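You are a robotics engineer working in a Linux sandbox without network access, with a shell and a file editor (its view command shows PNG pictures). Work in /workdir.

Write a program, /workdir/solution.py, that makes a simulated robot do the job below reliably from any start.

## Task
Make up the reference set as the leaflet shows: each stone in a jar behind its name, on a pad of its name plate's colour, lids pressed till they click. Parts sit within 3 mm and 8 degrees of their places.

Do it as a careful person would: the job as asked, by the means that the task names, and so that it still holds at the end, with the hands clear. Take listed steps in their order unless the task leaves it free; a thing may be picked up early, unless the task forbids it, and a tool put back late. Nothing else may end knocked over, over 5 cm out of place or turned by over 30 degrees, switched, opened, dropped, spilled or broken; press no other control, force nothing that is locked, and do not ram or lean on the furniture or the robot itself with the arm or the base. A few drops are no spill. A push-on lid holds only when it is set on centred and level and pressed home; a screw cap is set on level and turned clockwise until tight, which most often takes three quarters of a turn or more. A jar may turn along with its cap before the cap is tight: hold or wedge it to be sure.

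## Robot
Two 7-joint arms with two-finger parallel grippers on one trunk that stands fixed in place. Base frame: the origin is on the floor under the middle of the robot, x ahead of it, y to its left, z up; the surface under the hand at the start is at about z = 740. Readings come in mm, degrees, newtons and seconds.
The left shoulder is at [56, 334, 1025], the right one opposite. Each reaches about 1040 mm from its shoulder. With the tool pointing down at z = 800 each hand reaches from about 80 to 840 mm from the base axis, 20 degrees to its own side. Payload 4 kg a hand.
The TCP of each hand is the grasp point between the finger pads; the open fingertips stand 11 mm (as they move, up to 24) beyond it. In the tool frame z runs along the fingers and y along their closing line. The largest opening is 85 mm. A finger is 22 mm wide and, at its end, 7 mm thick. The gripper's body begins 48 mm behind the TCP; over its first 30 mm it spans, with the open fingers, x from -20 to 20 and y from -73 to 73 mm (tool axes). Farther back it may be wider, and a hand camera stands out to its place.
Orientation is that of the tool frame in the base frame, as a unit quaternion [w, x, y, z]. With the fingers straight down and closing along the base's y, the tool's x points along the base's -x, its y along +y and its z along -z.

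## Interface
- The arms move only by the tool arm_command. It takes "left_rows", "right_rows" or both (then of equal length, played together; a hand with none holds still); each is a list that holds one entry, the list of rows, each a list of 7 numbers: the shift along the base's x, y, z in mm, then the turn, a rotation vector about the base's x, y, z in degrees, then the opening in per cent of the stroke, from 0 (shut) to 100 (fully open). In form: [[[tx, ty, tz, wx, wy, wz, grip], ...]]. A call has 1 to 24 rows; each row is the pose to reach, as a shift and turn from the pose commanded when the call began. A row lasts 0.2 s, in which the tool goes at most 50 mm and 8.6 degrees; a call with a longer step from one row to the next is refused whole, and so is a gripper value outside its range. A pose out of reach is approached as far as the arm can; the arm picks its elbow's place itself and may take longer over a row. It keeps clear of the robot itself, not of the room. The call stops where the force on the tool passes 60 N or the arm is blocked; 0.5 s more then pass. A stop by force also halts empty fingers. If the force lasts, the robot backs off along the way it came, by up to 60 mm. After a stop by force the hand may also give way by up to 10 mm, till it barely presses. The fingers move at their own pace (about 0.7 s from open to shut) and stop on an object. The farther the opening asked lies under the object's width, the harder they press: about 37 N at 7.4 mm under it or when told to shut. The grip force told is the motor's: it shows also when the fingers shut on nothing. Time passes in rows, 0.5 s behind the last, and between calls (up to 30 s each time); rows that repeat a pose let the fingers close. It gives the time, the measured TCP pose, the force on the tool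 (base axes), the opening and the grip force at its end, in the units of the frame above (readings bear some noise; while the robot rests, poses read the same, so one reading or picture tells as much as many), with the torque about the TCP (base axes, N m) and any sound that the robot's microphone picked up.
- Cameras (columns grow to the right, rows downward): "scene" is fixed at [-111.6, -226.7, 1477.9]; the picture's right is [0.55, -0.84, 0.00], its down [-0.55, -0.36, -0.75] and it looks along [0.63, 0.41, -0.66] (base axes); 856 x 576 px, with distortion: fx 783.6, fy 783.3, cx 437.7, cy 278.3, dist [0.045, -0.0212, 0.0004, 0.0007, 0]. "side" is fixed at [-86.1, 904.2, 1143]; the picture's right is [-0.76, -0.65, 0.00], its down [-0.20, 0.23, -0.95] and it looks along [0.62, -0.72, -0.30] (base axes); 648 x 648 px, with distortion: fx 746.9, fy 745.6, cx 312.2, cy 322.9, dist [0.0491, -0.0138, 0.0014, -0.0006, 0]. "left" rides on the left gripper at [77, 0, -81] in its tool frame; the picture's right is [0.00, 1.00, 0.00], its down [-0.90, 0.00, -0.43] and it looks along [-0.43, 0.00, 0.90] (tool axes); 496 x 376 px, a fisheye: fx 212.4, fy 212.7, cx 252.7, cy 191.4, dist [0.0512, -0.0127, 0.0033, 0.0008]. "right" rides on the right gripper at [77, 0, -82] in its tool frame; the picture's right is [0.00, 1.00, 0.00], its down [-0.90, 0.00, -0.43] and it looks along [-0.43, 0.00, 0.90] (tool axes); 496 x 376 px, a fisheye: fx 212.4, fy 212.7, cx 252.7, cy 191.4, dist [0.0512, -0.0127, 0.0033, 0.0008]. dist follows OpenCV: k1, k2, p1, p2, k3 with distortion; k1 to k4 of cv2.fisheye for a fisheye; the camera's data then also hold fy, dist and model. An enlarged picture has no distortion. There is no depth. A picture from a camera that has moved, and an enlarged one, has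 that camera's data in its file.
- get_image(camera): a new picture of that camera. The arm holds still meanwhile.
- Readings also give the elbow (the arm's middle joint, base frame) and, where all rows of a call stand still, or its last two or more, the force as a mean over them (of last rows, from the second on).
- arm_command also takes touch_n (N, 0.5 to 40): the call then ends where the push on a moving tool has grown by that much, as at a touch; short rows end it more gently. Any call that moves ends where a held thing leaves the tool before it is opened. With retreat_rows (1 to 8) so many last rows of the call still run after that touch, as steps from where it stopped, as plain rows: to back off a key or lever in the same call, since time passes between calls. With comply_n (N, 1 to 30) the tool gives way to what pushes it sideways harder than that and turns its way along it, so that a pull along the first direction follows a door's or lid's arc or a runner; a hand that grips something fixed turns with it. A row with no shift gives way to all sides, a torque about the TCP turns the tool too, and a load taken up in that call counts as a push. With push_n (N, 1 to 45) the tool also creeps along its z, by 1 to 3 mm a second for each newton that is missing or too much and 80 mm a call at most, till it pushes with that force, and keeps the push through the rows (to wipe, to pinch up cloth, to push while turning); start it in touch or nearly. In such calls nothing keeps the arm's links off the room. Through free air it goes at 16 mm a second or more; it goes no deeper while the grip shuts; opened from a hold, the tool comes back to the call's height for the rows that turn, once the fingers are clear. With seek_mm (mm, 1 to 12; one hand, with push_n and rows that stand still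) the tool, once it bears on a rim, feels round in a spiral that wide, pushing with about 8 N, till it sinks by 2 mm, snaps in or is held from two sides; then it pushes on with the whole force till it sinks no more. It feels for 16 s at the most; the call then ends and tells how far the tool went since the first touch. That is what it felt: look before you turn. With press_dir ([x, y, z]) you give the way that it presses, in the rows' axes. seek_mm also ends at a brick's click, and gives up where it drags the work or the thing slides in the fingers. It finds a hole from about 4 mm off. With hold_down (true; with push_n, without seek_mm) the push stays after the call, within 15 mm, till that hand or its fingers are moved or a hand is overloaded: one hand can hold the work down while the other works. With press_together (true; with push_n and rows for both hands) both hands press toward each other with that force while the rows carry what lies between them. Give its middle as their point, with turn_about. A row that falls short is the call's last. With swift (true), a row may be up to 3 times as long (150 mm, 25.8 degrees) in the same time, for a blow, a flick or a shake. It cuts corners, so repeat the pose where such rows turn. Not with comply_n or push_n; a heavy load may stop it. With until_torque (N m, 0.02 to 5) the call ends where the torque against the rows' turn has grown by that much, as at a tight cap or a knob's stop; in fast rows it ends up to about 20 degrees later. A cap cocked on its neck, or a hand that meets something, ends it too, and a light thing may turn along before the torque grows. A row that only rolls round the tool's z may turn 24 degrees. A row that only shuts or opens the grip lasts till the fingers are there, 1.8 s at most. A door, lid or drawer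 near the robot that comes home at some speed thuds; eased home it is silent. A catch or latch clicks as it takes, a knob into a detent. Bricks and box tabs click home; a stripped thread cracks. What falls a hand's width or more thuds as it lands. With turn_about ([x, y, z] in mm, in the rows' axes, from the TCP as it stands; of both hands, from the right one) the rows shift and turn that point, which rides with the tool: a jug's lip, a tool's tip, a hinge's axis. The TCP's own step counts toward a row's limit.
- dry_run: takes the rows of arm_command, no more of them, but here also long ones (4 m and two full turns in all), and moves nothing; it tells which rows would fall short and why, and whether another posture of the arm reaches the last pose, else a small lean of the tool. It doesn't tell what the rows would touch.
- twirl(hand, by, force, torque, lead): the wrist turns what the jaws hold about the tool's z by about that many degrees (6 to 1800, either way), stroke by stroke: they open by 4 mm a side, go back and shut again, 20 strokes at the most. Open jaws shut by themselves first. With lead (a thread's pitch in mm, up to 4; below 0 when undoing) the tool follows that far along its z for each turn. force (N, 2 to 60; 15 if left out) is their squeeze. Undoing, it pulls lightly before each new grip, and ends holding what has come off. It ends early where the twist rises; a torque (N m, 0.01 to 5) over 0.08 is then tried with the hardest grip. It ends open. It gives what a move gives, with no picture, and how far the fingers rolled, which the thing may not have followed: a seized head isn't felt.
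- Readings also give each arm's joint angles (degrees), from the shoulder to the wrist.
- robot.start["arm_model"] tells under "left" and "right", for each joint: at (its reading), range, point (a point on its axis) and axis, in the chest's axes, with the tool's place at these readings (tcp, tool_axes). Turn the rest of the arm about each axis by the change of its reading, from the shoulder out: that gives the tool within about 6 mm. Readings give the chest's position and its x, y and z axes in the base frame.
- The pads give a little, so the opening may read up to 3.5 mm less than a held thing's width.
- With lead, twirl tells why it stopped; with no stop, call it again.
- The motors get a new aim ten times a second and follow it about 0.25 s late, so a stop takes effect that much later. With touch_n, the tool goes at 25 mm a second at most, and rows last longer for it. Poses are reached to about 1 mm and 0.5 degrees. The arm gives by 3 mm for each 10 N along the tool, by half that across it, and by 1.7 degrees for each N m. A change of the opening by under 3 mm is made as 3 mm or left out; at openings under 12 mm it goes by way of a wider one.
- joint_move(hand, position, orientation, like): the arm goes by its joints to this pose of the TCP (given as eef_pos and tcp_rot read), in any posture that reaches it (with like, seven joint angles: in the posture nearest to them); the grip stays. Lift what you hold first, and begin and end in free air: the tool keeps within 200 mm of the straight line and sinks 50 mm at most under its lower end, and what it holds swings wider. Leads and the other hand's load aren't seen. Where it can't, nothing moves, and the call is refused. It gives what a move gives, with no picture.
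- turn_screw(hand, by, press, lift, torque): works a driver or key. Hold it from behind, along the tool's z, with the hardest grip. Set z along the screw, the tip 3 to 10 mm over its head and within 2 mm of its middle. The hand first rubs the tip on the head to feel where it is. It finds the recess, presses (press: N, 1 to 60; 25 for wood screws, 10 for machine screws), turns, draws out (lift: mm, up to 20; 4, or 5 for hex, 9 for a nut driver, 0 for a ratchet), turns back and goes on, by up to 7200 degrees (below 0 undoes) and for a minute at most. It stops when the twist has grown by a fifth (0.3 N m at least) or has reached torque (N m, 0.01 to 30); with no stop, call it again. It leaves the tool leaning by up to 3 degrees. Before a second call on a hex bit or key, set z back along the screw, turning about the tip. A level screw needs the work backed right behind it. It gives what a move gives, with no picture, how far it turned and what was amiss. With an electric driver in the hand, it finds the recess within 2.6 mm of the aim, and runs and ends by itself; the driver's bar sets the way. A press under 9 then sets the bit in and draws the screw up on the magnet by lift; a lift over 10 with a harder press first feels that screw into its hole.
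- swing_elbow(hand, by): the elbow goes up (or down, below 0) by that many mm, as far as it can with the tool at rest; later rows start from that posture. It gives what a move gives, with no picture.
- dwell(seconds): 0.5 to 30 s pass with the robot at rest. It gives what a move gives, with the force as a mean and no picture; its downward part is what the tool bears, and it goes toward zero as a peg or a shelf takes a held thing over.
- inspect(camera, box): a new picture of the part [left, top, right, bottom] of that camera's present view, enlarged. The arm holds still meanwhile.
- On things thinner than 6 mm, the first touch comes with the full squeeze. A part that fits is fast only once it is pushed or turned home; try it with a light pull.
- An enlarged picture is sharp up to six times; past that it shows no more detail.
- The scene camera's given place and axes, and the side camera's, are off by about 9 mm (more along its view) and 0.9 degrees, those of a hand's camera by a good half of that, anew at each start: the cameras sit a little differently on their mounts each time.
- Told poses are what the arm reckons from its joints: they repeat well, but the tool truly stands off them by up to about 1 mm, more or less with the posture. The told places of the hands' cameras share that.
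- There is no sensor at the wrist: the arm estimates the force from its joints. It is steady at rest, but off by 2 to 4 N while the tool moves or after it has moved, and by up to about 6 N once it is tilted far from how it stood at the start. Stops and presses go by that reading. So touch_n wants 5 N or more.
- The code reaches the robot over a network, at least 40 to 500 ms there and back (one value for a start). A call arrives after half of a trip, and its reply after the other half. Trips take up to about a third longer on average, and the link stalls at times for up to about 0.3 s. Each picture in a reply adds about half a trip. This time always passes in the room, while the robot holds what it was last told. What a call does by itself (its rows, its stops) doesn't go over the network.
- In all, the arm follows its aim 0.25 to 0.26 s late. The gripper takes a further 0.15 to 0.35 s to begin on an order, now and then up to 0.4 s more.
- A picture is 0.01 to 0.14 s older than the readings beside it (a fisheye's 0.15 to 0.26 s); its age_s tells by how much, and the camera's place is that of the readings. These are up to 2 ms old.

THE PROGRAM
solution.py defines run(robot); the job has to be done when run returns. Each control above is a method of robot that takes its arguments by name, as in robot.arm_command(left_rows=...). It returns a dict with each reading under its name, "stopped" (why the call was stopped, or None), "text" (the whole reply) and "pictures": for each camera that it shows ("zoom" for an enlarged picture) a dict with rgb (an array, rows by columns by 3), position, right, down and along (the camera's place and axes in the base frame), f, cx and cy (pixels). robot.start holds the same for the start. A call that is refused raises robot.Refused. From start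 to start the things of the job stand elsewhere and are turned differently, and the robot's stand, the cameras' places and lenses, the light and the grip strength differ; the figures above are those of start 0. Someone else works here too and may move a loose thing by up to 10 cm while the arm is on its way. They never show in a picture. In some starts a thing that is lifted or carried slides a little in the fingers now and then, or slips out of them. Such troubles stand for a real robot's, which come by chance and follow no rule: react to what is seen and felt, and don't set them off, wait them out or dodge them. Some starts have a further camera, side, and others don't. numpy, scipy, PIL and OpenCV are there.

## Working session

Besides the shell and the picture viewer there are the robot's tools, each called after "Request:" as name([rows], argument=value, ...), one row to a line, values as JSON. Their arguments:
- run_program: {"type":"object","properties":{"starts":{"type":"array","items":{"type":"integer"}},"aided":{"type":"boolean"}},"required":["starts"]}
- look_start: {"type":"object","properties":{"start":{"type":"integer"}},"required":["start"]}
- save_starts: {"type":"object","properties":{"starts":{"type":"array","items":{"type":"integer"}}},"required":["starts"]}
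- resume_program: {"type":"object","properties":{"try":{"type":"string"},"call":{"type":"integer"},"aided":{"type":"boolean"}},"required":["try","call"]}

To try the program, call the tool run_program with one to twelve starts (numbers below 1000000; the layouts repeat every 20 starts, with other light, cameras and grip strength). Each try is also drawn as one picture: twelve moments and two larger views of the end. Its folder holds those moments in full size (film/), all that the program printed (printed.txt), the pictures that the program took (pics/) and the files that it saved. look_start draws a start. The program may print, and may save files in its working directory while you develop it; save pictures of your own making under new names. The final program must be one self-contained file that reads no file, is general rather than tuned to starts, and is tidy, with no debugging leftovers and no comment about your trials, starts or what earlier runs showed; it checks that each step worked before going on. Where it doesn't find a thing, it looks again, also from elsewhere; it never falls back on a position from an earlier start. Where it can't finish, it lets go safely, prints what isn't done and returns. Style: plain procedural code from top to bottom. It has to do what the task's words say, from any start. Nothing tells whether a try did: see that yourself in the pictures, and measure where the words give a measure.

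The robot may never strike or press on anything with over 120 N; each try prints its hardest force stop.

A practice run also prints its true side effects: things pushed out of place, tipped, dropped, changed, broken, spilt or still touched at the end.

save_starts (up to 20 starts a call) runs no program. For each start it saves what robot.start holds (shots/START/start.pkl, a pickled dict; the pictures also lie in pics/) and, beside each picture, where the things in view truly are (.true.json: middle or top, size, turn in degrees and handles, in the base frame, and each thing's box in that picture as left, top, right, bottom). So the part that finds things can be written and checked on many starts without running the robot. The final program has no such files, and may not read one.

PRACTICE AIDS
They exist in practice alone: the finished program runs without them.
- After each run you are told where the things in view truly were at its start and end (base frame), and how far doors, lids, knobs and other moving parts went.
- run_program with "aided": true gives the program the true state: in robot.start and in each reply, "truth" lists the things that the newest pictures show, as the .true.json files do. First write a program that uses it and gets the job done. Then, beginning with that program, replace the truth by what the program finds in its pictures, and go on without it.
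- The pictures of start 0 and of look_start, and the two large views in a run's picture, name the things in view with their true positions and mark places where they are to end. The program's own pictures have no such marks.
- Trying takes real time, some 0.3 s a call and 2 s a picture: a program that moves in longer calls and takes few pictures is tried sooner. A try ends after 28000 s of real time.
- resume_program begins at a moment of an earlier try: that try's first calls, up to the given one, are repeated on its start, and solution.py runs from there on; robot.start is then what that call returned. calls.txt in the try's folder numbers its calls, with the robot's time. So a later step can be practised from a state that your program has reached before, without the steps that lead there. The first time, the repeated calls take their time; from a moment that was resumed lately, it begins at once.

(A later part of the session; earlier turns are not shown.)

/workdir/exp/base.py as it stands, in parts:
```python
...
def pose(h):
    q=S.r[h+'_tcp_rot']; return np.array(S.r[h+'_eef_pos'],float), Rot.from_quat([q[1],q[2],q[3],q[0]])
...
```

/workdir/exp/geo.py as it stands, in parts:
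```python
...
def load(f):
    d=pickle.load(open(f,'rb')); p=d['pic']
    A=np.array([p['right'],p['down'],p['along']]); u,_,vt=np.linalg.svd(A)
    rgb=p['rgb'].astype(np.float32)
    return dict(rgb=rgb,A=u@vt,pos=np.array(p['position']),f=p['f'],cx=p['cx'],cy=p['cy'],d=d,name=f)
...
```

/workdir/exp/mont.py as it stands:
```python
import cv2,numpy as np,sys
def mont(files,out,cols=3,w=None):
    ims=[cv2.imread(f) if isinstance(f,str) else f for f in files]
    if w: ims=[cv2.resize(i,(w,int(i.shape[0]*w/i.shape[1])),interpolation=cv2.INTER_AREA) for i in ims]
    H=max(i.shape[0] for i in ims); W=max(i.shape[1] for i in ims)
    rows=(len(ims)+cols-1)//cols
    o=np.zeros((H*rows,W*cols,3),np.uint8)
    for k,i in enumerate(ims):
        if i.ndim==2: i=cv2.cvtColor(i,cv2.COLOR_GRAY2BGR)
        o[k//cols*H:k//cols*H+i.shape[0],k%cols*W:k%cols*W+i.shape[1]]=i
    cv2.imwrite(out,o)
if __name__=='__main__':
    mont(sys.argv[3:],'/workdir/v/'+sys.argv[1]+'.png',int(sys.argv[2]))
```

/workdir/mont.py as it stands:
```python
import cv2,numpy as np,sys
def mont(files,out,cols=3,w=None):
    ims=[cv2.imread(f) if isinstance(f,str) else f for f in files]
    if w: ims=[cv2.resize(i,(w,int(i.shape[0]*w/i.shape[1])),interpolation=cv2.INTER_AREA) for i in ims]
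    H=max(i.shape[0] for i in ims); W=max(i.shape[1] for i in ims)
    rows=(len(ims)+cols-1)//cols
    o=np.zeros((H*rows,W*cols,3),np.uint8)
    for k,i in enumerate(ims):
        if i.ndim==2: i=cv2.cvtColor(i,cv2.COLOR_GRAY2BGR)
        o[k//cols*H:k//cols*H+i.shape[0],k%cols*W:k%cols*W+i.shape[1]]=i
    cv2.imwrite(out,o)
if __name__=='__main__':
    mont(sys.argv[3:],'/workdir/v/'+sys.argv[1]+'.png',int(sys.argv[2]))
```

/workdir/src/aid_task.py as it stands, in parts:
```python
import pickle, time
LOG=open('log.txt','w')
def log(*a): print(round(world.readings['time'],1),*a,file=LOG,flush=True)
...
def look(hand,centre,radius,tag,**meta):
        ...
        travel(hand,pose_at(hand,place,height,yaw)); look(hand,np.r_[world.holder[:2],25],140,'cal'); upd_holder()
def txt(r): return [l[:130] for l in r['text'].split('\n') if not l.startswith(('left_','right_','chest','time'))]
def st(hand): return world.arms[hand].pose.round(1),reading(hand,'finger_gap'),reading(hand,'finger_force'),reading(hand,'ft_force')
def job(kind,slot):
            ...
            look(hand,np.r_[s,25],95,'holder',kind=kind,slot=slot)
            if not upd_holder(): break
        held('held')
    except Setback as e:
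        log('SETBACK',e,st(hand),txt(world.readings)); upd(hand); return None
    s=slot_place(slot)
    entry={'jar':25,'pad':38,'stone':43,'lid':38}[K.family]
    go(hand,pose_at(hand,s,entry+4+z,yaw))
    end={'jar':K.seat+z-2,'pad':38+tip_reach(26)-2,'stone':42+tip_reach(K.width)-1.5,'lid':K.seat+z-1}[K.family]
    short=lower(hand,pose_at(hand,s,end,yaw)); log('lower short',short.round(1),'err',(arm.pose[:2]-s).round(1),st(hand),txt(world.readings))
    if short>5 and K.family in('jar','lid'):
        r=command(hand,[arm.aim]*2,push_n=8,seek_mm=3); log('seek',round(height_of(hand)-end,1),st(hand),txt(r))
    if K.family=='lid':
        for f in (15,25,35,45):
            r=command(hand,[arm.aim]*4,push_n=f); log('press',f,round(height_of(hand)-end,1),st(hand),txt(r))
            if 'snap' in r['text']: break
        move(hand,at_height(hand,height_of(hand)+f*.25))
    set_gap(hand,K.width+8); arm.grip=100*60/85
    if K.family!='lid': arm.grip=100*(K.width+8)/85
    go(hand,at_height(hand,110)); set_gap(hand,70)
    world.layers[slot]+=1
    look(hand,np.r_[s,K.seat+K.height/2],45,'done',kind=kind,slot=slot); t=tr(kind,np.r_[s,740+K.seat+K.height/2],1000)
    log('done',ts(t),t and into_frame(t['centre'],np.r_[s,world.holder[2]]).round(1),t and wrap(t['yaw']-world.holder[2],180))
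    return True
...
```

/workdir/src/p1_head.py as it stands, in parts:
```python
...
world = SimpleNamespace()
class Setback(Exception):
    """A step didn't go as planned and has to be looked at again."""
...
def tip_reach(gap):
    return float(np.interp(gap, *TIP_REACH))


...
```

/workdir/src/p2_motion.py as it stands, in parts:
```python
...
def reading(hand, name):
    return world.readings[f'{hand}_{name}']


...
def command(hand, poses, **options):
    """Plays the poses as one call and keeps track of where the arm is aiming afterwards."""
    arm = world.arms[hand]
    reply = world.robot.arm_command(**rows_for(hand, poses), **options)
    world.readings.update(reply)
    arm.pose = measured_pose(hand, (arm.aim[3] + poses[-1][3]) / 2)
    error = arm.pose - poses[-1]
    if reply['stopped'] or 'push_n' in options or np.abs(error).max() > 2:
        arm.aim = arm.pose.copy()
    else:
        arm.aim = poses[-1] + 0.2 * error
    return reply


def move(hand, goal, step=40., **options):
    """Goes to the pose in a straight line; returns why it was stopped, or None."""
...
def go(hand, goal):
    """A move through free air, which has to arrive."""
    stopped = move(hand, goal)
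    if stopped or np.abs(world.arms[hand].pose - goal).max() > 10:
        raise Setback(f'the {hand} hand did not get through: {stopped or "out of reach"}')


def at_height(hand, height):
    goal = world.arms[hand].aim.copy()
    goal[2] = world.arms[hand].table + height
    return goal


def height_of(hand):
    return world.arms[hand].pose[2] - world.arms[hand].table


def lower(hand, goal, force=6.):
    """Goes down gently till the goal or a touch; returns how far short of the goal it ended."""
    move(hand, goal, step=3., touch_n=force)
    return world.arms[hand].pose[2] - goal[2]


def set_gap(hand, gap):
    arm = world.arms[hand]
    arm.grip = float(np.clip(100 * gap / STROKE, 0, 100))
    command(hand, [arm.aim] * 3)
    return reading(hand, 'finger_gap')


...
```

```bash
cd /workdir; cat > cl.py <<'E'
import sys,re
for f in sys.argv[1:]:
    t=open(f).read(); t=re.sub(r'\n +',' ',t); t=re.sub(r'"left joints[^\]]*\]", ?|"right joints[^\]]*\]", ?','',t); t=re.sub(r'array\(\[[^\]]*\]\), ','',t)
    t=re.sub(r"the force on the tool changed by as much[^\"]*",'touch',t); t=re.sub(r'\(\w+ hand\)','',t)
    print('#####',f); print(t)
E
python3 cl.py runs/009_start2/log.txt | cut -c1-200; python3 cl.py runs/009_start[145]/log.txt | grep -E "###|seek|press|MOVED|SETB|loss|end"| cut -c1-200
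```

```text
##### runs/009_start2/log.txt
102.9 == jar 0 left [491. 278.]
115.3 grip 0.2 (44.8, 24.8, [-1.9, -1.6, 1.9])
116.7 lifted in hand [ 0.   0.  -0.9] yaw 60.1 tilt 0 (44.8, 24.9)
118.8 held in hand [-0.8 -0.1  0. ] yaw 60.0 tilt 0 (44.8, 25.0)
123.1 lower short 2.2 err [ 0.2 -0.3] (44.8, 24.9, [-2.6, 0.4, 7.4]) ["left joints allow a turn about the tool's z of: [300.0, -150.0]"]
128.2 done ([531.0, 170.0, 767.0], -65.0, 0) [-4.00e-01  7.00e-01  7.67e+02] 20.0
128.2 == jar 1 left [579. 277.]
140.5 grip -0.3 (45.2, 25.4, [-2.1, -0.6, 2.0])
142.0 lifted in hand [-0.6 -0.   0.1] yaw -90.4 tilt 0 (45.2, 25.4)
144.6 held in hand [-0.8  0.6  0.4] yaw -90.0 tilt 0 (45.2, 25.1)
148.8 lower short 1.9 err [ 0.5 -0. ] (45.2, 24.6, [-1.8, -0.4, 5.9]) ["left joints allow a turn about the tool's z of: [300.0, -140.0]"]
154.3 done ([537.0, 104.0, 767.0], 145.0, 0) [-2.00e-01  9.00e-01  7.67e+02] 50.0
154.3 == jar 2 left [393. 288.]
167.7 grip -0.2 (44.8, 25.1, [-0.7, 0.0, 2.5])
169.2 lifted in hand [-0.1 -0.2  0.2] yaw 30.0 tilt 0 (44.8, 24.5)
173.3 held in hand [ 0.3 -0.7  0.4] yaw 30.0 tilt 0 (44.8, 25.3)
177.6 lower short 2.2 err [-0.1 -0.2] (44.8, 24.6, [-2.3, -0.4, 6.5]) ["left joints allow a turn about the tool's z of: [200.0, -230.0]"]
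182.6 done ([542.0, 38.0, 767.0], 165.0, 0) [0.00e+00 2.00e-01 7.67e+02] 70.0
182.6 == jar 3 left [544. 371.]
196.4 grip 0.0 (44.5, 19.5, [-1.3, -1.7, 0.7])
198.0 lifted in hand [-0.2 -0.4 -0.1] yaw 100.2 tilt 0 (44.5, 19.2)
201.5 held in hand [-0.4 -0.5  0.6] yaw 101.1 tilt 0 (44.5, 19.4)
205.8 lower short 1.8 err [0.1 0.4] (44.5, 19.0, [-0.4, 0.7, 6.6]) ["left joints allow a turn about the tool's z of: [200.0, -220.0]"]
211.0 done ([548.0, -28.0, 767.0], -124.0, 0) [3.00e-01 4.00e-01 7.67e+02] -39.0
211.0 == white pad 0 left [623. 115.]
223.3 grip 0.1 (26.4, 5.5, [-0.5, -0.2, 2.8])
224.9 lifted in hand [ 0.   0.  -1.3] yaw -70.2 tilt 0 (26.4, 5.4)
227.0 held in hand [-0.2 -0.8 -1. ] yaw -70.2 tilt 0 (26.4, 5.5)
232.1 lower short 1.9 err [ 0.5 -0.1] (26.4, 5.2, [-1.1, -2.0, 5.2]) ["left joints allow a turn about the tool's z of: [180.0, -270.0]"]
237.6 done ([531.0, 169.0, 771.0], 44.0, 0) [6.00e-01 6.00e-01 7.71e+02] -51.0
237.6 == black pad 1 left [621.  57.]
250.7 grip -0.3 (26.4, 5.5, [-0.5, -1.7, 1.2])
252.2 lifted in hand [-0.  -0.1 -1.2] yaw -139.8 tilt 0 (26.4, 4.8)
254.4 held in hand [-0.4 -0.4 -0.8] yaw -140.3 tilt 0 (26.4, 5.5)
259.4 lower short 2.2 err [ 0.4 -0.3] (22.0, 22.3, [-2.9, 1.7, 6.5]) ["left joints allow a turn about the tool's z of: [110.0, -330.0]"]
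265.0 done ([536.0, 104.0, 771.0], -99.0, 0) [-3.00e-01 -1.00e-01  7.71e+02] -14.0
265.0 == white pad 2 left [642. -52.]
277.5 grip -0.1 (26.4, 5.2, [-0.4, 0.1, 4.5])
279.1 lifted in hand [-0.2 -0.2 -0.2] yaw -110.3 tilt 0 (26.4, 5.3)
281.5 held in hand [ 0.7 -0.3 -0.4] yaw -110.2 tilt 0 (26.4, 5.1)
286.0 lower short 1.8 err [ 0.2 -0.2] (26.4, 5.4, [-2.1, 0.4, 5.9]) ["left joints allow a turn about the tool's z of: [70.0, -360.0]"]
291.2 done ([542.0, 38.0, 771.0], -105.0, 0) [0.00e+00 2.00e-01 7.71e+02] -20.0
291.2 == black pad 3 left [644. 171.]
303.5 grip -0.5 (26.4, 5.9, [-0.1, -0.4, 4.2])
305.1 lifted in hand [-1.   0.1  0. ] yaw -109.9 tilt 0 (26.4, 5.2)
307.8 held in hand [-0.2 -0.1 -0.3] yaw -110.3 tilt 0 (26.4, 5.8)
312.8 lower short 1.7 err [ 0.4 -0.8] (29.6, 0.1, [-2.2, -1.9, 5.1]) ["left joints allow a turn about the tool's z of: [70.0, -350.0]"]
317.9 done ([547.0, -27.0, 771.0], -104.0, 0) [-8.00e-01 -5.00e-01  7.71e+02] -19.0
324.8 == jade 0 right [ 536. -213.]
338.4 grip -0.4 (16.7, 17.8, [1.2, -0.1, 1.8])
340.0 lifted in hand [ 1.1 -0.1 -0.2] yaw -0.0 tilt 0 (16.7, 17.8)
343.5 held in hand [0.6 0.2 0.2] yaw -0.9 tilt 0 (16.7, 18.1)
347.3 lower short 0.5 err [ 0.2 -0.3] (16.7, 17.8, [0.8, -1.8, 0.0]) ["right joints allow a turn about the tool's z of: [230.0, -140.0]"]
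352.6 done ([531.0, 169.0, 784.0], -86.0, 0) [6.00e-01 6.00e-01 7.84e+02] -1.0
359.6 == amber 1 left [ 533. -158.]
374.8 grip -0.1 (18.8, 19.2, [-0.3, -1.0, 1.5])
376.3 lifted in hand [-0.3 -0.5 -0.5] yaw 180.0 tilt 0 (18.8, 18.8)
379.2 held in hand [ 0.1  0.1 -0.8] yaw -179.8 tilt 0 (18.8, 18.9)
383.1 lower short 0.4 err [ 0.2 -0.3] (18.8, 18.9, [-2.5, 0.5, 4.0]) ["left joints allow a turn about the tool's z of: [160.0, -280.0]"]
388.7 done ([537.0, 104.0, 784.0], -85.0, 0) [-2.00e-01  9.00e-01  7.84e+02] 0.0
388.7 == lapis 2 left [430. -35.]
400.9 grip -0.2 (19.6, 17.8, [-2.3, 1.2, 2.3])
402.5 lifted in hand [-0.3 -0.3 -0.6] yaw -110.0 tilt 0 (19.6, 17.7)
404.8 held in hand [ 0.6 -0.4  0.2] yaw -109.2 tilt 0 (19.6, 17.5)
409.3 lower short 0.7 err [ 0.3 -0.5] (19.6, 10.1, [-0.6, -1.4, 2.8]) ["left joints allow a turn about the tool's z of: [160.0, -270.0]"]
414.8 done ([542.0, 38.0, 783.0], -11.0, 0) [0.00e+00 2.00e-01 7.83e+02] 74.0
414.8 == agate 3 left [ 561. -121.]
429.2 grip -0.1 (16.0, 18.4, [-1.1, -2.8, 2.1])
430.8 lifted in hand [ 0.6 -0.1 -0.1] yaw 0.0 tilt 0 (16.0, 18.4)
434.7 held in hand [ 0.1 -0.3 -0.4] yaw 0.4 tilt 0 (16.0, 18.6)
438.5 lower short 0.3 err [-0.1 -0.2] (16.0, 19.0, [-0.3, -0.6, 4.1]) ["left joints allow a turn about the tool's z of: [150.0, -260.0]"]
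444.0 done ([548.0, -27.0, 784.0], 95.0, 0) [-7.00e-01  5.00e-01  7.84e+02] 0.0
444.0 == lid 0 left [ 420. -118.]
456.9 grip -0.0 (45.6, 21.7, [-1.5, 0.4, 1.8])
458.4 lifted in hand [ 0.6 -0.1 -0.7] yaw 150.2 tilt 0 (45.6, 22.1)
461.6 held in hand [0.5 0.5 0. ] yaw 150.7 tilt 0 (45.6, 21.3)
465.6 lower short 2.3 err [0.6 0.1] (45.6, 22.0, [-1.6, 1.5, 6.0]) ["left joints allow a turn about the tool's z of: [160.0, -290.0]"]
467.2 press 15 1.9 (45.6, 21.9, [-3.4, 2.2, 16.3]) ["left joints allow a turn about the tool's z of: [160.0, -290.0]"]
468.7 press 25 -0.2 (45.6, 22.9, [-4.5, 1.1, 22.8]) ["left joints allow a turn about the tool's z of: [160.0, -290.0]"]
470.3 press 35 -13.2 (44.8, 20.9, [-5.9, -0.2, 24.6]) ['heard: snap']
477.1 done ([531.0, 170.0, 784.0], -119.0, 0) [-4.00e-01  7.00e-01  7.84e+02] -34.0
482.9 == lid 1 right [ 622. -198.]
496.2 grip -0.4 (45.6, 24.9, [1.6, 0.3, 1.1])
497.8 lifted in hand [ 0.7  0.2 -0.3] yaw -40.0 tilt 0 (45.6, 25.3)
500.9 held in hand [ 1.6  0.1 -0.1] yaw -40.1 tilt 0 (45.6, 24.5)
504.8 lower short 2.2 err [ 0.4 -0.2] (45.6, 25.4, [0.5, 0.4, 2.2]) ["stopped in row 5 : touch"]
506.4 press 15 1.8 (45.6, 25.1, [-2.0, -1.5, 15.0]) ["right joints allow a turn about the tool's z of: [290.0, -110.0]"]
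507.9 press 25 1.3 (45.6, 25.4, [-5.4, -4.8, 24.9]) ["right joints allow a turn about the tool's z of: [290.0, -110.0]"]
509.5 press 35 -0.7 (45.6, 26.0, [-8.0, -7.4, 33.3]) ['heard: snap']
514.7 SETBACK outer the right hand did not get through: out of reach
520.6 == lid 1 right [ 575. -289.]
534.0 grip 0.2 (45.6, 21.9, [1.5, -0.8, 2.1])
535.5 lifted in hand [-1.2  0.1 -0.3] yaw -59.8 tilt 0 (45.6, 21.4)
539.0 held in hand [-0.4 -0.8 -0.1] yaw -59.0 tilt 0 (45.6, 22.4)
541.1 SETBACK outer the right hand did not get through: out of reach
547.8 none lid
547.8 none lid
547.8 none lid
547.8 end [4, 3, 3, 3] 451.97900795936584

##### runs/009_start1/log.txt
107.8 seek 2.0 (44.3, 21.9, [-1.5, -0.8, 0.9]) ['the left tool went since the first touch: [0.2, 0.0, -6.9]', 'stopped in row 2 : it sank and bears again, or is held from two sides; the commanded pose
392.3 press 15 1.4 (46.0, 25.9, [-6.2, 0.4, 15.7]) ["left joints allow a turn about the tool's z of: [210.0, -210.0]"]
393.6 press 25 -4.4 (46.0, 27.5, [-3.9, -0.3, 17.3]) ['heard: snap']
426.1 press 15 2.1 (45.6, 22.3, [-0.2, -1.8, 14.0]) ["right joints allow a turn about the tool's z of: [300.0, -100.0]"]
427.4 press 25 0.7 (45.6, 23.4, [-2.1, -3.4, 22.5]) ["right joints allow a turn about the tool's z of: [300.0, -100.0]"]
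429.3 press 35 -12.7 (44.7, 21.5, [-4.8, -4.6, 26.5]) ['heard: snap']
455.8 press 15 2.0 (45.1, 22.1, [-2.7, -2.9, 15.5]) ["right joints allow a turn about the tool's z of: [270.0, -140.0]"]
457.1 press 25 1.6 (45.1, 22.3, [-5.3, -5.0, 24.4]) ["right joints allow a turn about the tool's z of: [270.0, -140.0]"]
459.1 press 35 -12.7 (44.7, 21.2, [-5.7, -6.9, 25.6]) ['heard: snap']
465.3 end [4, 4, 4, 3] 407.7526822090149
##### runs/009_start4/log.txt
515.6 press 15 1.8 (46.0, 28.2, [-2.7, 1.5, 16.5]) ["left joints allow a turn about the tool's z of: [280.0, -210.0]"]
517.4 press 25 0.4 (46.0, 28.2, [-4.2, 3.1, 22.3]) ['heard: snap']
560.3 press 15 2.3 (45.6, 27.9, [-2.0, -3.9, 15.3]) ["right joints allow a turn about the tool's z of: [290.0, -110.0]"]
561.9 press 25 1.4 (45.6, 28.6, [-4.1, -6.8, 24.3]) ["right joints allow a turn about the tool's z of: [290.0, -110.0]"]
563.6 press 35 -0.9 (45.6, 28.7, [-3.7, -11.2, 33.2]) ['heard: snap']
569.2 SETBACK outer the right hand did not get through: out of reach
599.5 SETBACK outer the right hand did not get through: out of reach
606.7 end [4, 3, 3, 3] 491.6169354915619
##### runs/009_start5/log.txt
459.7 press 15 1.9 (45.2, 29.8, [0.0, -0.9, 14.6]) ["left joints allow a turn about the tool's z of: [220.0, -200.0]"]
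461.2 press 25 0.5 (45.2, 29.6, [-2.7, 0.8, 23.7]) ['heard: snap']
498.9 press 15 2.3 (46.1, 36.6, [-4.3, -2.1, 14.5]) ["right joints allow a turn about the tool's z of: [340.0, -70.0]"]
500.4 press 25 0.6 (46.1, 37.6, [-4.3, -4.4, 23.3]) ['heard: snap']
531.1 press 15 1.9 (46.1, 36.6, [-3.6, -2.4, 16.2]) ["right joints allow a turn about the tool's z of: [330.0, -100.0]"]
532.6 press 25 1.1 (46.1, 37.9, [-4.4, -4.5, 24.3]) ["right joints allow a turn about the tool's z of: [330.0, -100.0]"]
534.2 press 35 -0.6 (46.1, 37.4, [-7.9, -8.8, 34.8]) ['heard: snap']
539.2 SETBACK outer the right hand did not get through: out of reach
544.9 end [4, 4, 3, 3] 443.4849624633789
```

```bash
cd /workdir; python3 cl.py runs/009_start4/log.txt | grep -A32 "== jade" | cut -c1-170 | grep -v "^$" | head -34; python3 cl.py runs/009_start[1245]/log.txt | grep -A5 -E "== (jade|amber|agate|lapis)" | grep done; awk -F' ' '$0~/50[0-9]\.[0-9] s|51[0-9]\.[0-9] s/' runs/009_start2/calls.txt | cut -c1-330 | head -20; tail -3 runs/009_start2/calls.txt | cut -c1-300
```

```text
363.2 == jade 0 left [638. -80.]
378.0 grip 0.3 (16.7, 17.2, [-1.3, 1.0, 1.1])
379.7 lifted in hand [-0.3 -0.   0.2] yaw -180.0 tilt 0 (16.7, 17.1)
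383.7 held in hand [-0.  -0.5 -0.1] yaw 172.0 tilt 0 (16.7, 17.3)
389.1 lower short 0.2 err [0.2 0.4] (16.7, 14.7, [-2.3, 0.8, 3.8]) ["left joints allow a turn about the tool's z of: [100.0, -360.0]"]
394.8 done ([362.0, 179.0, 784.0], -178.0, 0) [ 6.00e-01 -6.00e-01  7.84e+02] -11.0
394.8 == amber 1 left [508.  52.]
410.6 grip -0.7 (18.8, 18.3, [-1.2, 2.8, 2.5])
412.2 lifted in hand [-0.   0.2  0.1] yaw 179.9 tilt 0 (18.8, 19.2)
416.1 held in hand [0.3 0.  0.1] yaw -179.9 tilt 0 (18.8, 18.7)
420.6 lower short 0.7 err [ 0.3 -0.7] (18.8, 18.3, [-0.8, 1.7, 2.8]) ["left joints allow a turn about the tool's z of: [270.0, -210.0]"]
426.3 done ([425.0, 194.0, 784.0], 13.0, 0) [-7.00e-01 -2.00e-01  7.84e+02] 0.0
426.3 == lapis 2 left [465. -51.]
440.8 grip 0.2 (19.6, 18.5, [0.8, 1.0, 2.3])
442.5 lifted in hand [ 0.5  0.4 -0.5] yaw 109.8 tilt 0 (19.6, 18.2)
445.8 held in hand [ 0.2  0.6 -0.6] yaw 109.3 tilt 0 (19.6, 18.4)
451.8 lower short 0.2 err [ 0.4 -0.1] (19.6, 11.5, [-2.0, 0.2, 2.3]) ["left joints allow a turn about the tool's z of: [260.0, -200.0]"]
458.1 done ([490.0, 209.0, 783.0], -61.0, 0) [ 1.00e-01 -2.00e-01  7.83e+02] -74.0
458.1 == agate 3 left [594. -35.]
472.8 grip -0.2 (16.0, 18.0, [0.0, 0.3, 2.5])
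474.5 lifted in hand [-0.1 -0.2 -0.9] yaw -179.8 tilt 0 (16.0, 18.0)
477.8 held in hand [ 0.2  0.9 -0.2] yaw 179.7 tilt 0 (16.0, 17.5)
482.3 lower short 0.0 err [ 0.1 -0.2] (16.0, 18.9, [-0.5, 0.0, 2.4]) ["left joints allow a turn about the tool's z of: [250.0, -200.0]"]
488.0 done ([555.0, 224.0, 784.0], 13.0, 0) [ 8.00e-01 -2.00e-01  7.84e+02] 0.0
488.0 == lid 0 left [ 494. -173.]
503.8 grip -0.2 (46.0, 28.4, [-0.8, 1.0, 1.0])
505.5 lifted in hand [ 0.7 -0.2 -0.4] yaw 89.9 tilt 0 (46.0, 28.3)
509.4 held in hand [0.2 0.6 0.3] yaw 90.1 tilt 0 (46.0, 28.7)
513.9 lower short 2.3 err [0.5 0.1] (46.0, 27.9, [-1.4, 1.0, 2.6]) ["stopped in row 5 : touch"]
515.6 press 15 1.8 (46.0, 28.2, [-2.7, 1.5, 16.5]) ["left joints allow a turn about the tool's z of: [280.0, -210.0]"]
517.4 press 25 0.4 (46.0, 28.2, [-4.2, 3.1, 22.3]) ['heard: snap']
524.8 done ([362.0, 179.0, 784.0], -77.0, 0) [ 6.00e-01 -6.00e-01  7.84e+02] -90.0
532.7 == lid 1 right [ 617. -204.]
302.5 done ([583.0, 83.0, 784.0], -20.0, 0) [-2.00e-01  1.00e-01  7.84e+02] 1.0
325.0 done ([522.0, 107.0, 784.0], -22.0, 0) [-7.00e-01 -4.00e-01  7.84e+02] -1.0
349.3 done ([459.0, 131.0, 783.0], 143.0, 0) [ 8.00e-01 -3.00e-01  7.83e+02] -16.0
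372.4 done ([399.0, 154.0, 784.0], -20.0, 0) [-1.00e+00 -2.00e-01  7.84e+02] 1.0
352.6 done ([531.0, 169.0, 784.0], -86.0, 0) [6.00e-01 6.00e-01 7.84e+02] -1.0
388.7 done ([537.0, 104.0, 784.0], -85.0, 0) [-2.00e-01  9.00e-01  7.84e+02] 0.0
414.8 done ([542.0, 38.0, 783.0], -11.0, 0) [0.00e+00 2.00e-01 7.83e+02] 74.0
444.0 done ([548.0, -27.0, 784.0], 95.0, 0) [-7.00e-01  5.00e-01  7.84e+02] 0.0
394.8 done ([362.0, 179.0, 784.0], -178.0, 0) [ 6.00e-01 -6.00e-01  7.84e+02] -11.0
426.3 done ([425.0, 194.0, 784.0], 13.0, 0) [-7.00e-01 -2.00e-01  7.84e+02] 0.0
458.1 done ([490.0, 209.0, 783.0], -61.0, 0) [ 1.00e-01 -2.00e-01  7.83e+02] -74.0
488.0 done ([555.0, 224.0, 784.0], 13.0, 0) [ 8.00e-01 -2.00e-01  7.84e+02] 0.0
352.0 done ([578.0, 60.0, 784.0], -13.0, 0) [-8.00e-01 -2.00e-01  7.84e+02] 0.0
386.4 done ([513.0, 75.0, 784.0], -13.0, 0) [-1.00e-01 -2.00e-01  7.84e+02] 0.0
411.9 done ([449.0, 90.0, 783.0], -39.0, 0) [-3.00e-01 -4.00e-01  7.83e+02] -26.0
437.3 done ([385.0, 104.0, 784.0], -12.0, 0) [-8.00e-01  4.00e-01  7.84e+02] 1.0
334 500.9 s arm_command
335 501.1 s inspect
336 501.5 s inspect
337 503.0 s arm_command
338 504.8 s arm_command
339 506.4 s arm_command
340 507.9 s arm_command
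341 509.5 s arm_command
342 510.8 s arm_command
343 513.1 s arm_command
344 514.7 s arm_command
345 516.6 s arm_command
346 518.0 s arm_command
347 519.3 s arm_command
364 543.8 s arm_command
365 546.4 s arm_command
366 547.8 s arm_command
```

```bash
cd /workdir; cat > exp/e6.py <<'E'
def run(robot):
    import numpy as np
    h='right'; g=[37/85*100]
    def sh(tag,r): print(tag,r['time'],r[h+'_eef_pos'],r[h+'_ft_force'],r[h+'_finger_gap'],[l[:150] for l in r['text'].split('\n') if not l.startswith(('left_','right_','chest','time','right joints','left joints'))], [ (t['centre']) for t in r['truth'] if abs(t['centre'][0]-537)+abs(t['centre'][1]-104)<6])
    def c(dz,n=2,**k): return robot.arm_command(right_rows=[[[0,0,dz,0,0,0,g[0]]]*n],**k)
    g[0]=38/85*100
    sh('s',robot.start)
    g[0]=54/85*100; sh('open',c(0))
    sh('up',c(30)); g[0]=0; sh('shut',c(0))
    sh('touch',robot.arm_command(right_rows=[[[0,0,-2*i,0,0,0,0] for i in range(1,15)]],touch_n=6))
    for f in (20,30,40):
        r=c(0,5,push_n=f); sh(f,r)
        if 'snap' in r['text']: break
    sh('rest',c(0)); sh('rest',c(0))
    for k in range(5): sh('up5',c(5))
E
cp exp/e6.py solution.py
python3 - <<'E'
import pickle,glob,cv2
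from mont import mont
fs=[f for f in sorted(glob.glob('runs/009_start4/v*.pkl')) if pickle.load(open(f,'rb')).get('kind') in('jade','amber')]
print(fs)
mont([pickle.load(open(f,'rb'))['pic']['rgb'][...,::-1].copy() for f in fs],'v/a.png',5,380)
E
```

```text
['runs/009_start4/v074_close.pkl', 'runs/009_start4/v075_lifted.pkl', 'runs/009_start4/v076_holder.pkl', 'runs/009_start4/v077_held.pkl', 'runs/009_start4/v078_done.pkl', 'runs/009_start4/v080_close.pkl', 'runs/009_start4/v081_lifted.pkl', 'runs/009_start4/v082_holder.pkl', 'runs/009_start4/v083_held.pkl', 'runs/009_start4/v084_done.pkl']
```

Request:
resume_program(try="009_start2", call=338, aided=true)

```text
start 2: the program ran to its end; ended at 524 s after 13 calls; force stops 0; side effects: none; picture: runs/010_start2/film.png
truly, at the start (base frame, mm): jar holder middle [529.0, 70.0, 752.0], turned -85.0 degrees; gem jar middle [491.0, 278.0, 751.0], turned -69.0 degrees; jar pad middle [623.0, 115.0, 751.0], turned 49.0 degrees; jade stone middle [536.0, -213.0, 746.0], turned -120.0 degrees; gem jar middle [393.0, 288.0, 751.0], turned -92.0 degrees; jar pad middle [644.0, 171.0, 751.0], turned -102.0 degrees; amber stone middle [533.0, -158.0, 746.0], turned -82.0 degrees; gem jar middle [579.0, 277.0, 751.0], turned 147.0 degrees; jar pad middle [642.0, -52.0, 751.0], turned -99.0 degrees; lapis stone middle [430.0, -35.0, 745.0], turned -14.0 degrees; gem jar middle [544.0, 371.0, 751.0], turned -126.0 degrees; jar pad middle [621.0, 57.0, 751.0], turned -92.0 degrees; agate stone middle [561.0, -121.0, 746.0], turned 6.0 degrees; jar lid middle [420.0, -118.0, 752.0], turned -113.0 degrees; jar lid middle [575.0, -289.0, 752.0], turned -109.0 degrees; jar lid middle [622.0, -198.0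, 752.0], turned -79.0 degrees
truly, at the end (base frame, mm): jar holder middle [529.0, 70.0, 752.0], turned -85.0 degrees; gem jar middle [531.0, 170.0, 767.0], turned -67.0 degrees; jar pad middle [531.0, 169.0, 771.0], turned 42.0 degrees; jade stone middle [531.0, 169.0, 784.0], turned -88.0 degrees; gem jar middle [542.0, 38.0, 767.0], turned 165.0 degrees; jar pad middle [547.0, -27.0, 771.0], turned -104.0 degrees; amber stone middle [536.0, 103.0, 784.0], turned -85.0 degrees; gem jar middle [537.0, 103.0, 767.0], turned 145.0 degrees; jar pad middle [542.0, 38.0, 771.0], turned -105.0 degrees; lapis stone middle [542.0, 38.0, 783.0], turned -11.0 degrees; gem jar middle [548.0, -28.0, 767.0], turned -124.0 degrees; jar pad middle [536.0, 103.0, 771.0], turned -99.0 degrees; agate stone middle [548.0, -27.0, 784.0], turned 95.0 degrees; jar lid middle [531.0, 170.0, 784.0], turned -119.0 degrees; jar lid middle [575.0, -289.0, 752.0], turned -109.0 degrees; jar lid middle [537.0, 103.0, 784.0], turned -85.0 degrees
s 504.8 [536.5, 103.2, 802.0] [0.5, 0.4, 2.2] 45.6 ["stopped in row 5 (right hand): the force on the tool changed by as much as was asked; the commanded pose now lies on the row's line, as far along as t"] [[536.0, 103.0, 784.0], [537.0, 103.0, 767.0], [536.0, 103.0, 771.0], [537.0, 103.0, 785.0]]
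open 506.4 [536.5, 103.3, 801.9] [0.8, 0.6, 1.5] 54.0 [] [[536.0, 103.0, 784.0], [537.0, 103.0, 767.0], [536.0, 103.0, 771.0], [537.0, 103.0, 785.0]]
up 507.5 [536.2, 103.7, 832.2] [-0.3, 0.5, -0.4] 54.0 [] [[536.0, 103.0, 784.0], [537.0, 103.0, 767.0], [536.0, 103.0, 771.0], [537.0, 103.0, 785.0]]
shut 509.5 [536.2, 103.6, 831.8] [0.0, 0.4, -0.4] 0.0 [] [[536.0, 103.0, 784.0], [537.0, 103.0, 767.0], [536.0, 103.0, 771.0], [537.0, 103.0, 785.0]]
touch 511.9 [536.6, 103.8, 820.7] [-0.4, 0.3, 3.1] 0.0 ["stopped in row 9 (right hand): the force on the tool changed by as much as was asked; the commanded pose now lies on the row's line, as far along as t"] [[536.0, 103.0, 784.0], [537.0, 103.0, 767.0], [536.0, 103.0, 771.0], [536.0, 103.0, 785.0]]
20 513.7 [537.8, 105.1, 819.9] [-1.9, -1.3, 19.7] 0.0 [] [[537.0, 104.0, 784.0], [537.0, 104.0, 767.0], [537.0, 104.0, 771.0], [538.0, 104.0, 785.0]]
30 515.4 [537.7, 105.3, 818.5] [-6.1, -4.4, 29.5] 0.0 ['heard: snap'] [[537.0, 104.0, 784.0], [537.0, 104.0, 767.0], [537.0, 104.0, 771.0], [538.0, 104.0, 783.0]]
rest 516.6 [537.7, 105.3, 818.5] [-6.2, -4.5, 29.5] 0.0 [] [[537.0, 104.0, 784.0], [537.0, 104.0, 767.0], [537.0, 104.0, 771.0], [538.0, 104.0, 783.0]]
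rest 517.7 [537.7, 105.3, 818.5] [-6.2, -4.6, 29.6] 0.0 [] [[537.0, 105.0, 784.0], [537.0, 104.0, 767.0], [537.0, 104.0, 771.0], [537.0, 104.0, 783.0]]
up5 518.9 [537.6, 105.3, 818.7] [-3.9, -2.5, 22.6] 0.0 [] [[537.0, 104.0, 784.0], [537.0, 104.0, 767.0], [537.0, 104.0, 771.0], [537.0, 104.0, 784.0]]
up5 520.0 [537.5, 105.2, 818.8] [-2.1, -0.6, 17.1] 0.0 [] [[537.0, 104.0, 784.0], [537.0, 104.0, 767.0], [537.0, 104.0, 771.0], [537.0, 104.0, 784.0]]
up5 521.2 [537.4, 105.0, 819.0] [-0.9, 1.0, 10.3] 0.0 [] [[537.0, 104.0, 784.0], [537.0, 104.0, 767.0], [537.0, 104.0, 771.0], [537.0, 104.0, 784.0]]
up5 522.4 [536.8, 104.0, 819.2] [0.0, 1.6, 4.7] 0.0 [] [[536.0, 103.0, 784.0], [537.0, 103.0, 767.0], [536.0, 103.0, 771.0], [537.0, 103.0, 784.0]]
up5 523.5 [536.4, 103.5, 823.7] [-0.7, -0.5, 0.3] 0.0 [] [[536.0, 103.0, 784.0], [537.0, 103.0, 767.0], [536.0, 103.0, 771.0], [537.0, 103.0, 784.0]]
```

View /workdir/v/a.png

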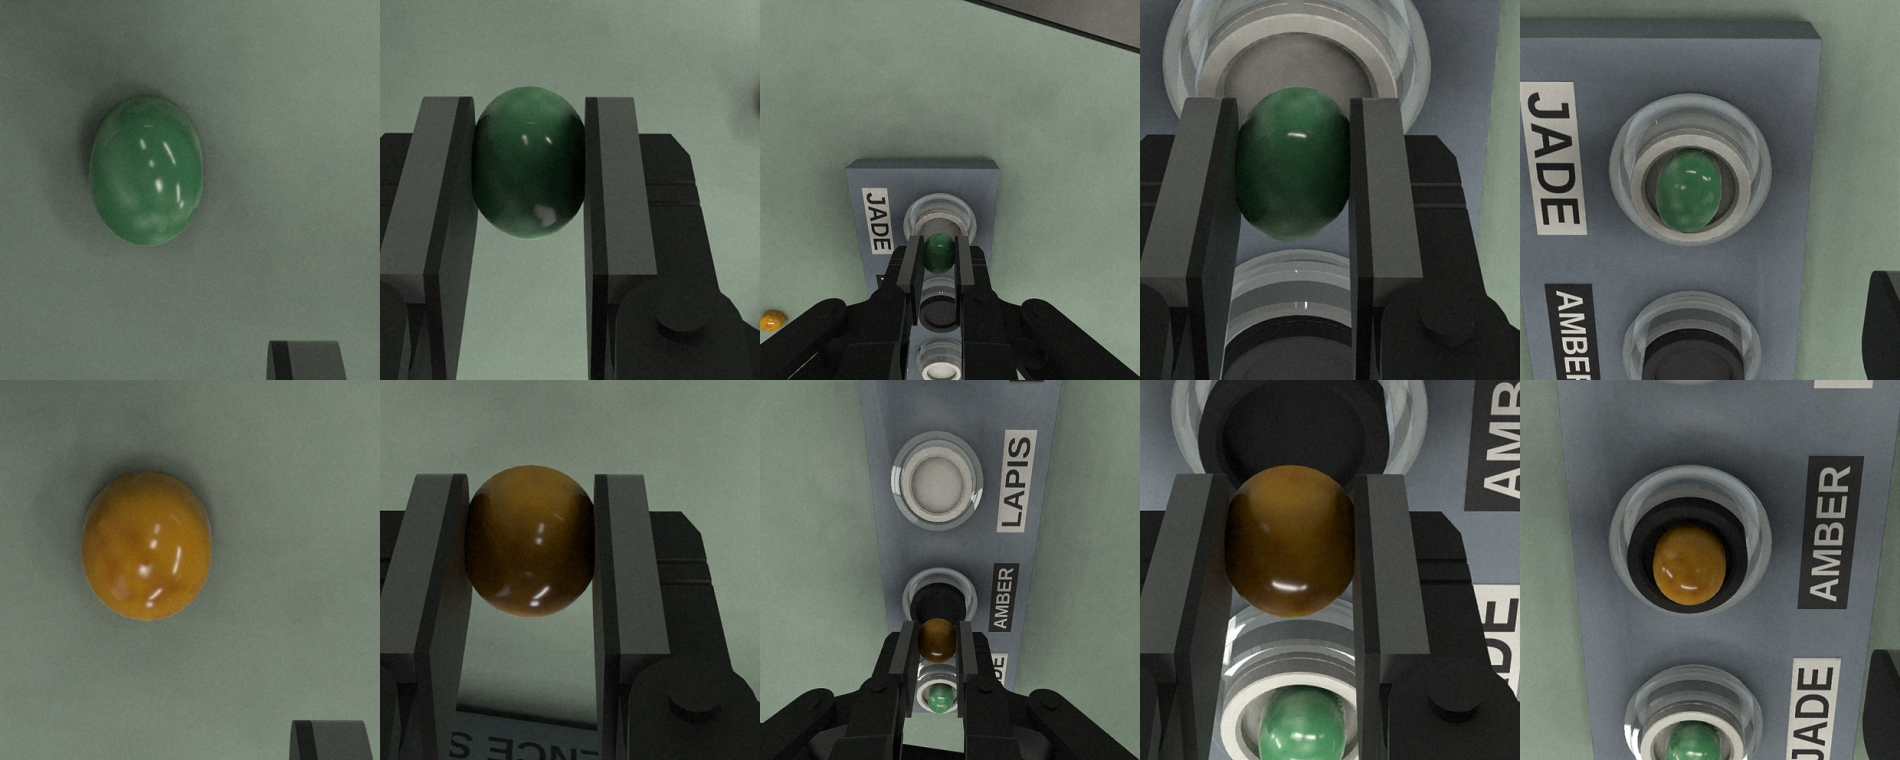

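```bash
cd /workdir/src; python3 - <<'E'
import re
s=open('p2_motion.py').read()
s=s.replace("""    if reply['stopped'] or 'push_n' in options or np.abs(error).max() > 2:
        arm.aim = arm.pose.copy()
    else:
        arm.aim = poses[-1] + 0.2 * error
""","""    arm.aim = poses[-1] + np.where((np.abs(error) > 1.5) | bool(reply['stopped']), error, 0.2 * error)
""")
s=s.replace("""    stopped = move(hand, goal)
    if stopped or np.abs(world.arms[hand].pose - goal).max() > 10:
        raise Setback(f'the {hand} hand did not get through: {stopped or "out of reach"}')
""","""    for _ in range(2):
        stopped = move(hand, goal)
        if stopped:
            raise Setback(f'the {hand} hand was stopped: {stopped}')
        if np.abs(world.arms[hand].pose - goal).max() < 1.5:
            return
    if np.abs(world.arms[hand].pose - goal).max() > 10:
        raise Setback(f'the {hand} hand fell short')
""")
open('p2_motion.py','w').write(s)
s=open('aid_task.py').read()
a=s.index("    if K.family=='lid':\n        for f"); b=s.index("    set_gap(hand,K.width+8); arm.grip")
s=s[:a]+s[b:]
s=s.replace("    go(hand,at_height(hand,110)); set_gap(hand,70)\n","""    if K.family=='lid':
        go(hand,at_height(hand,105)); look(hand,np.r_[s,K.seat+K.height/2],45,'resting',kind=kind,slot=slot); set_gap(hand,0)
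        lower(hand,at_height(hand,56+24-2)); z0=height_of(hand)
        for f in (20,30,38,45):
            r=command(hand,[arm.aim]*5,push_n=f); log('press',f,round(z0-24.2,1),round(height_of(hand)-24.2,1),reading(hand,'ft_force'),[t for t in txt(r) if 'joints' not in t])
            if 'snap' in r['text']: break
    go(hand,at_height(hand,120)); set_gap(hand,70)
""")
s=s.replace("'pad':38+tip_reach(26)-2","'pad':38+tip_reach(26)+1")
s=s.replace("def txt(r): return [l[:130] for l in r['text'].split('\\n') if not l.startswith(('left_','right_','chest','time'))]","def txt(r): return [l[:130] for l in r['text'].split('\\n') if not l.startswith(('left_','right_','chest','time','left joints','right joints'))]")
s=s.replace("LOG=open(","np.set_printoptions(suppress=True,linewidth=300)\nLOG=open(")
open('aid_task.py','w').write(s)
E
cat p1_head.py p2_motion.py aid_task.py > ../solution.py
```

```text
(no output)
```

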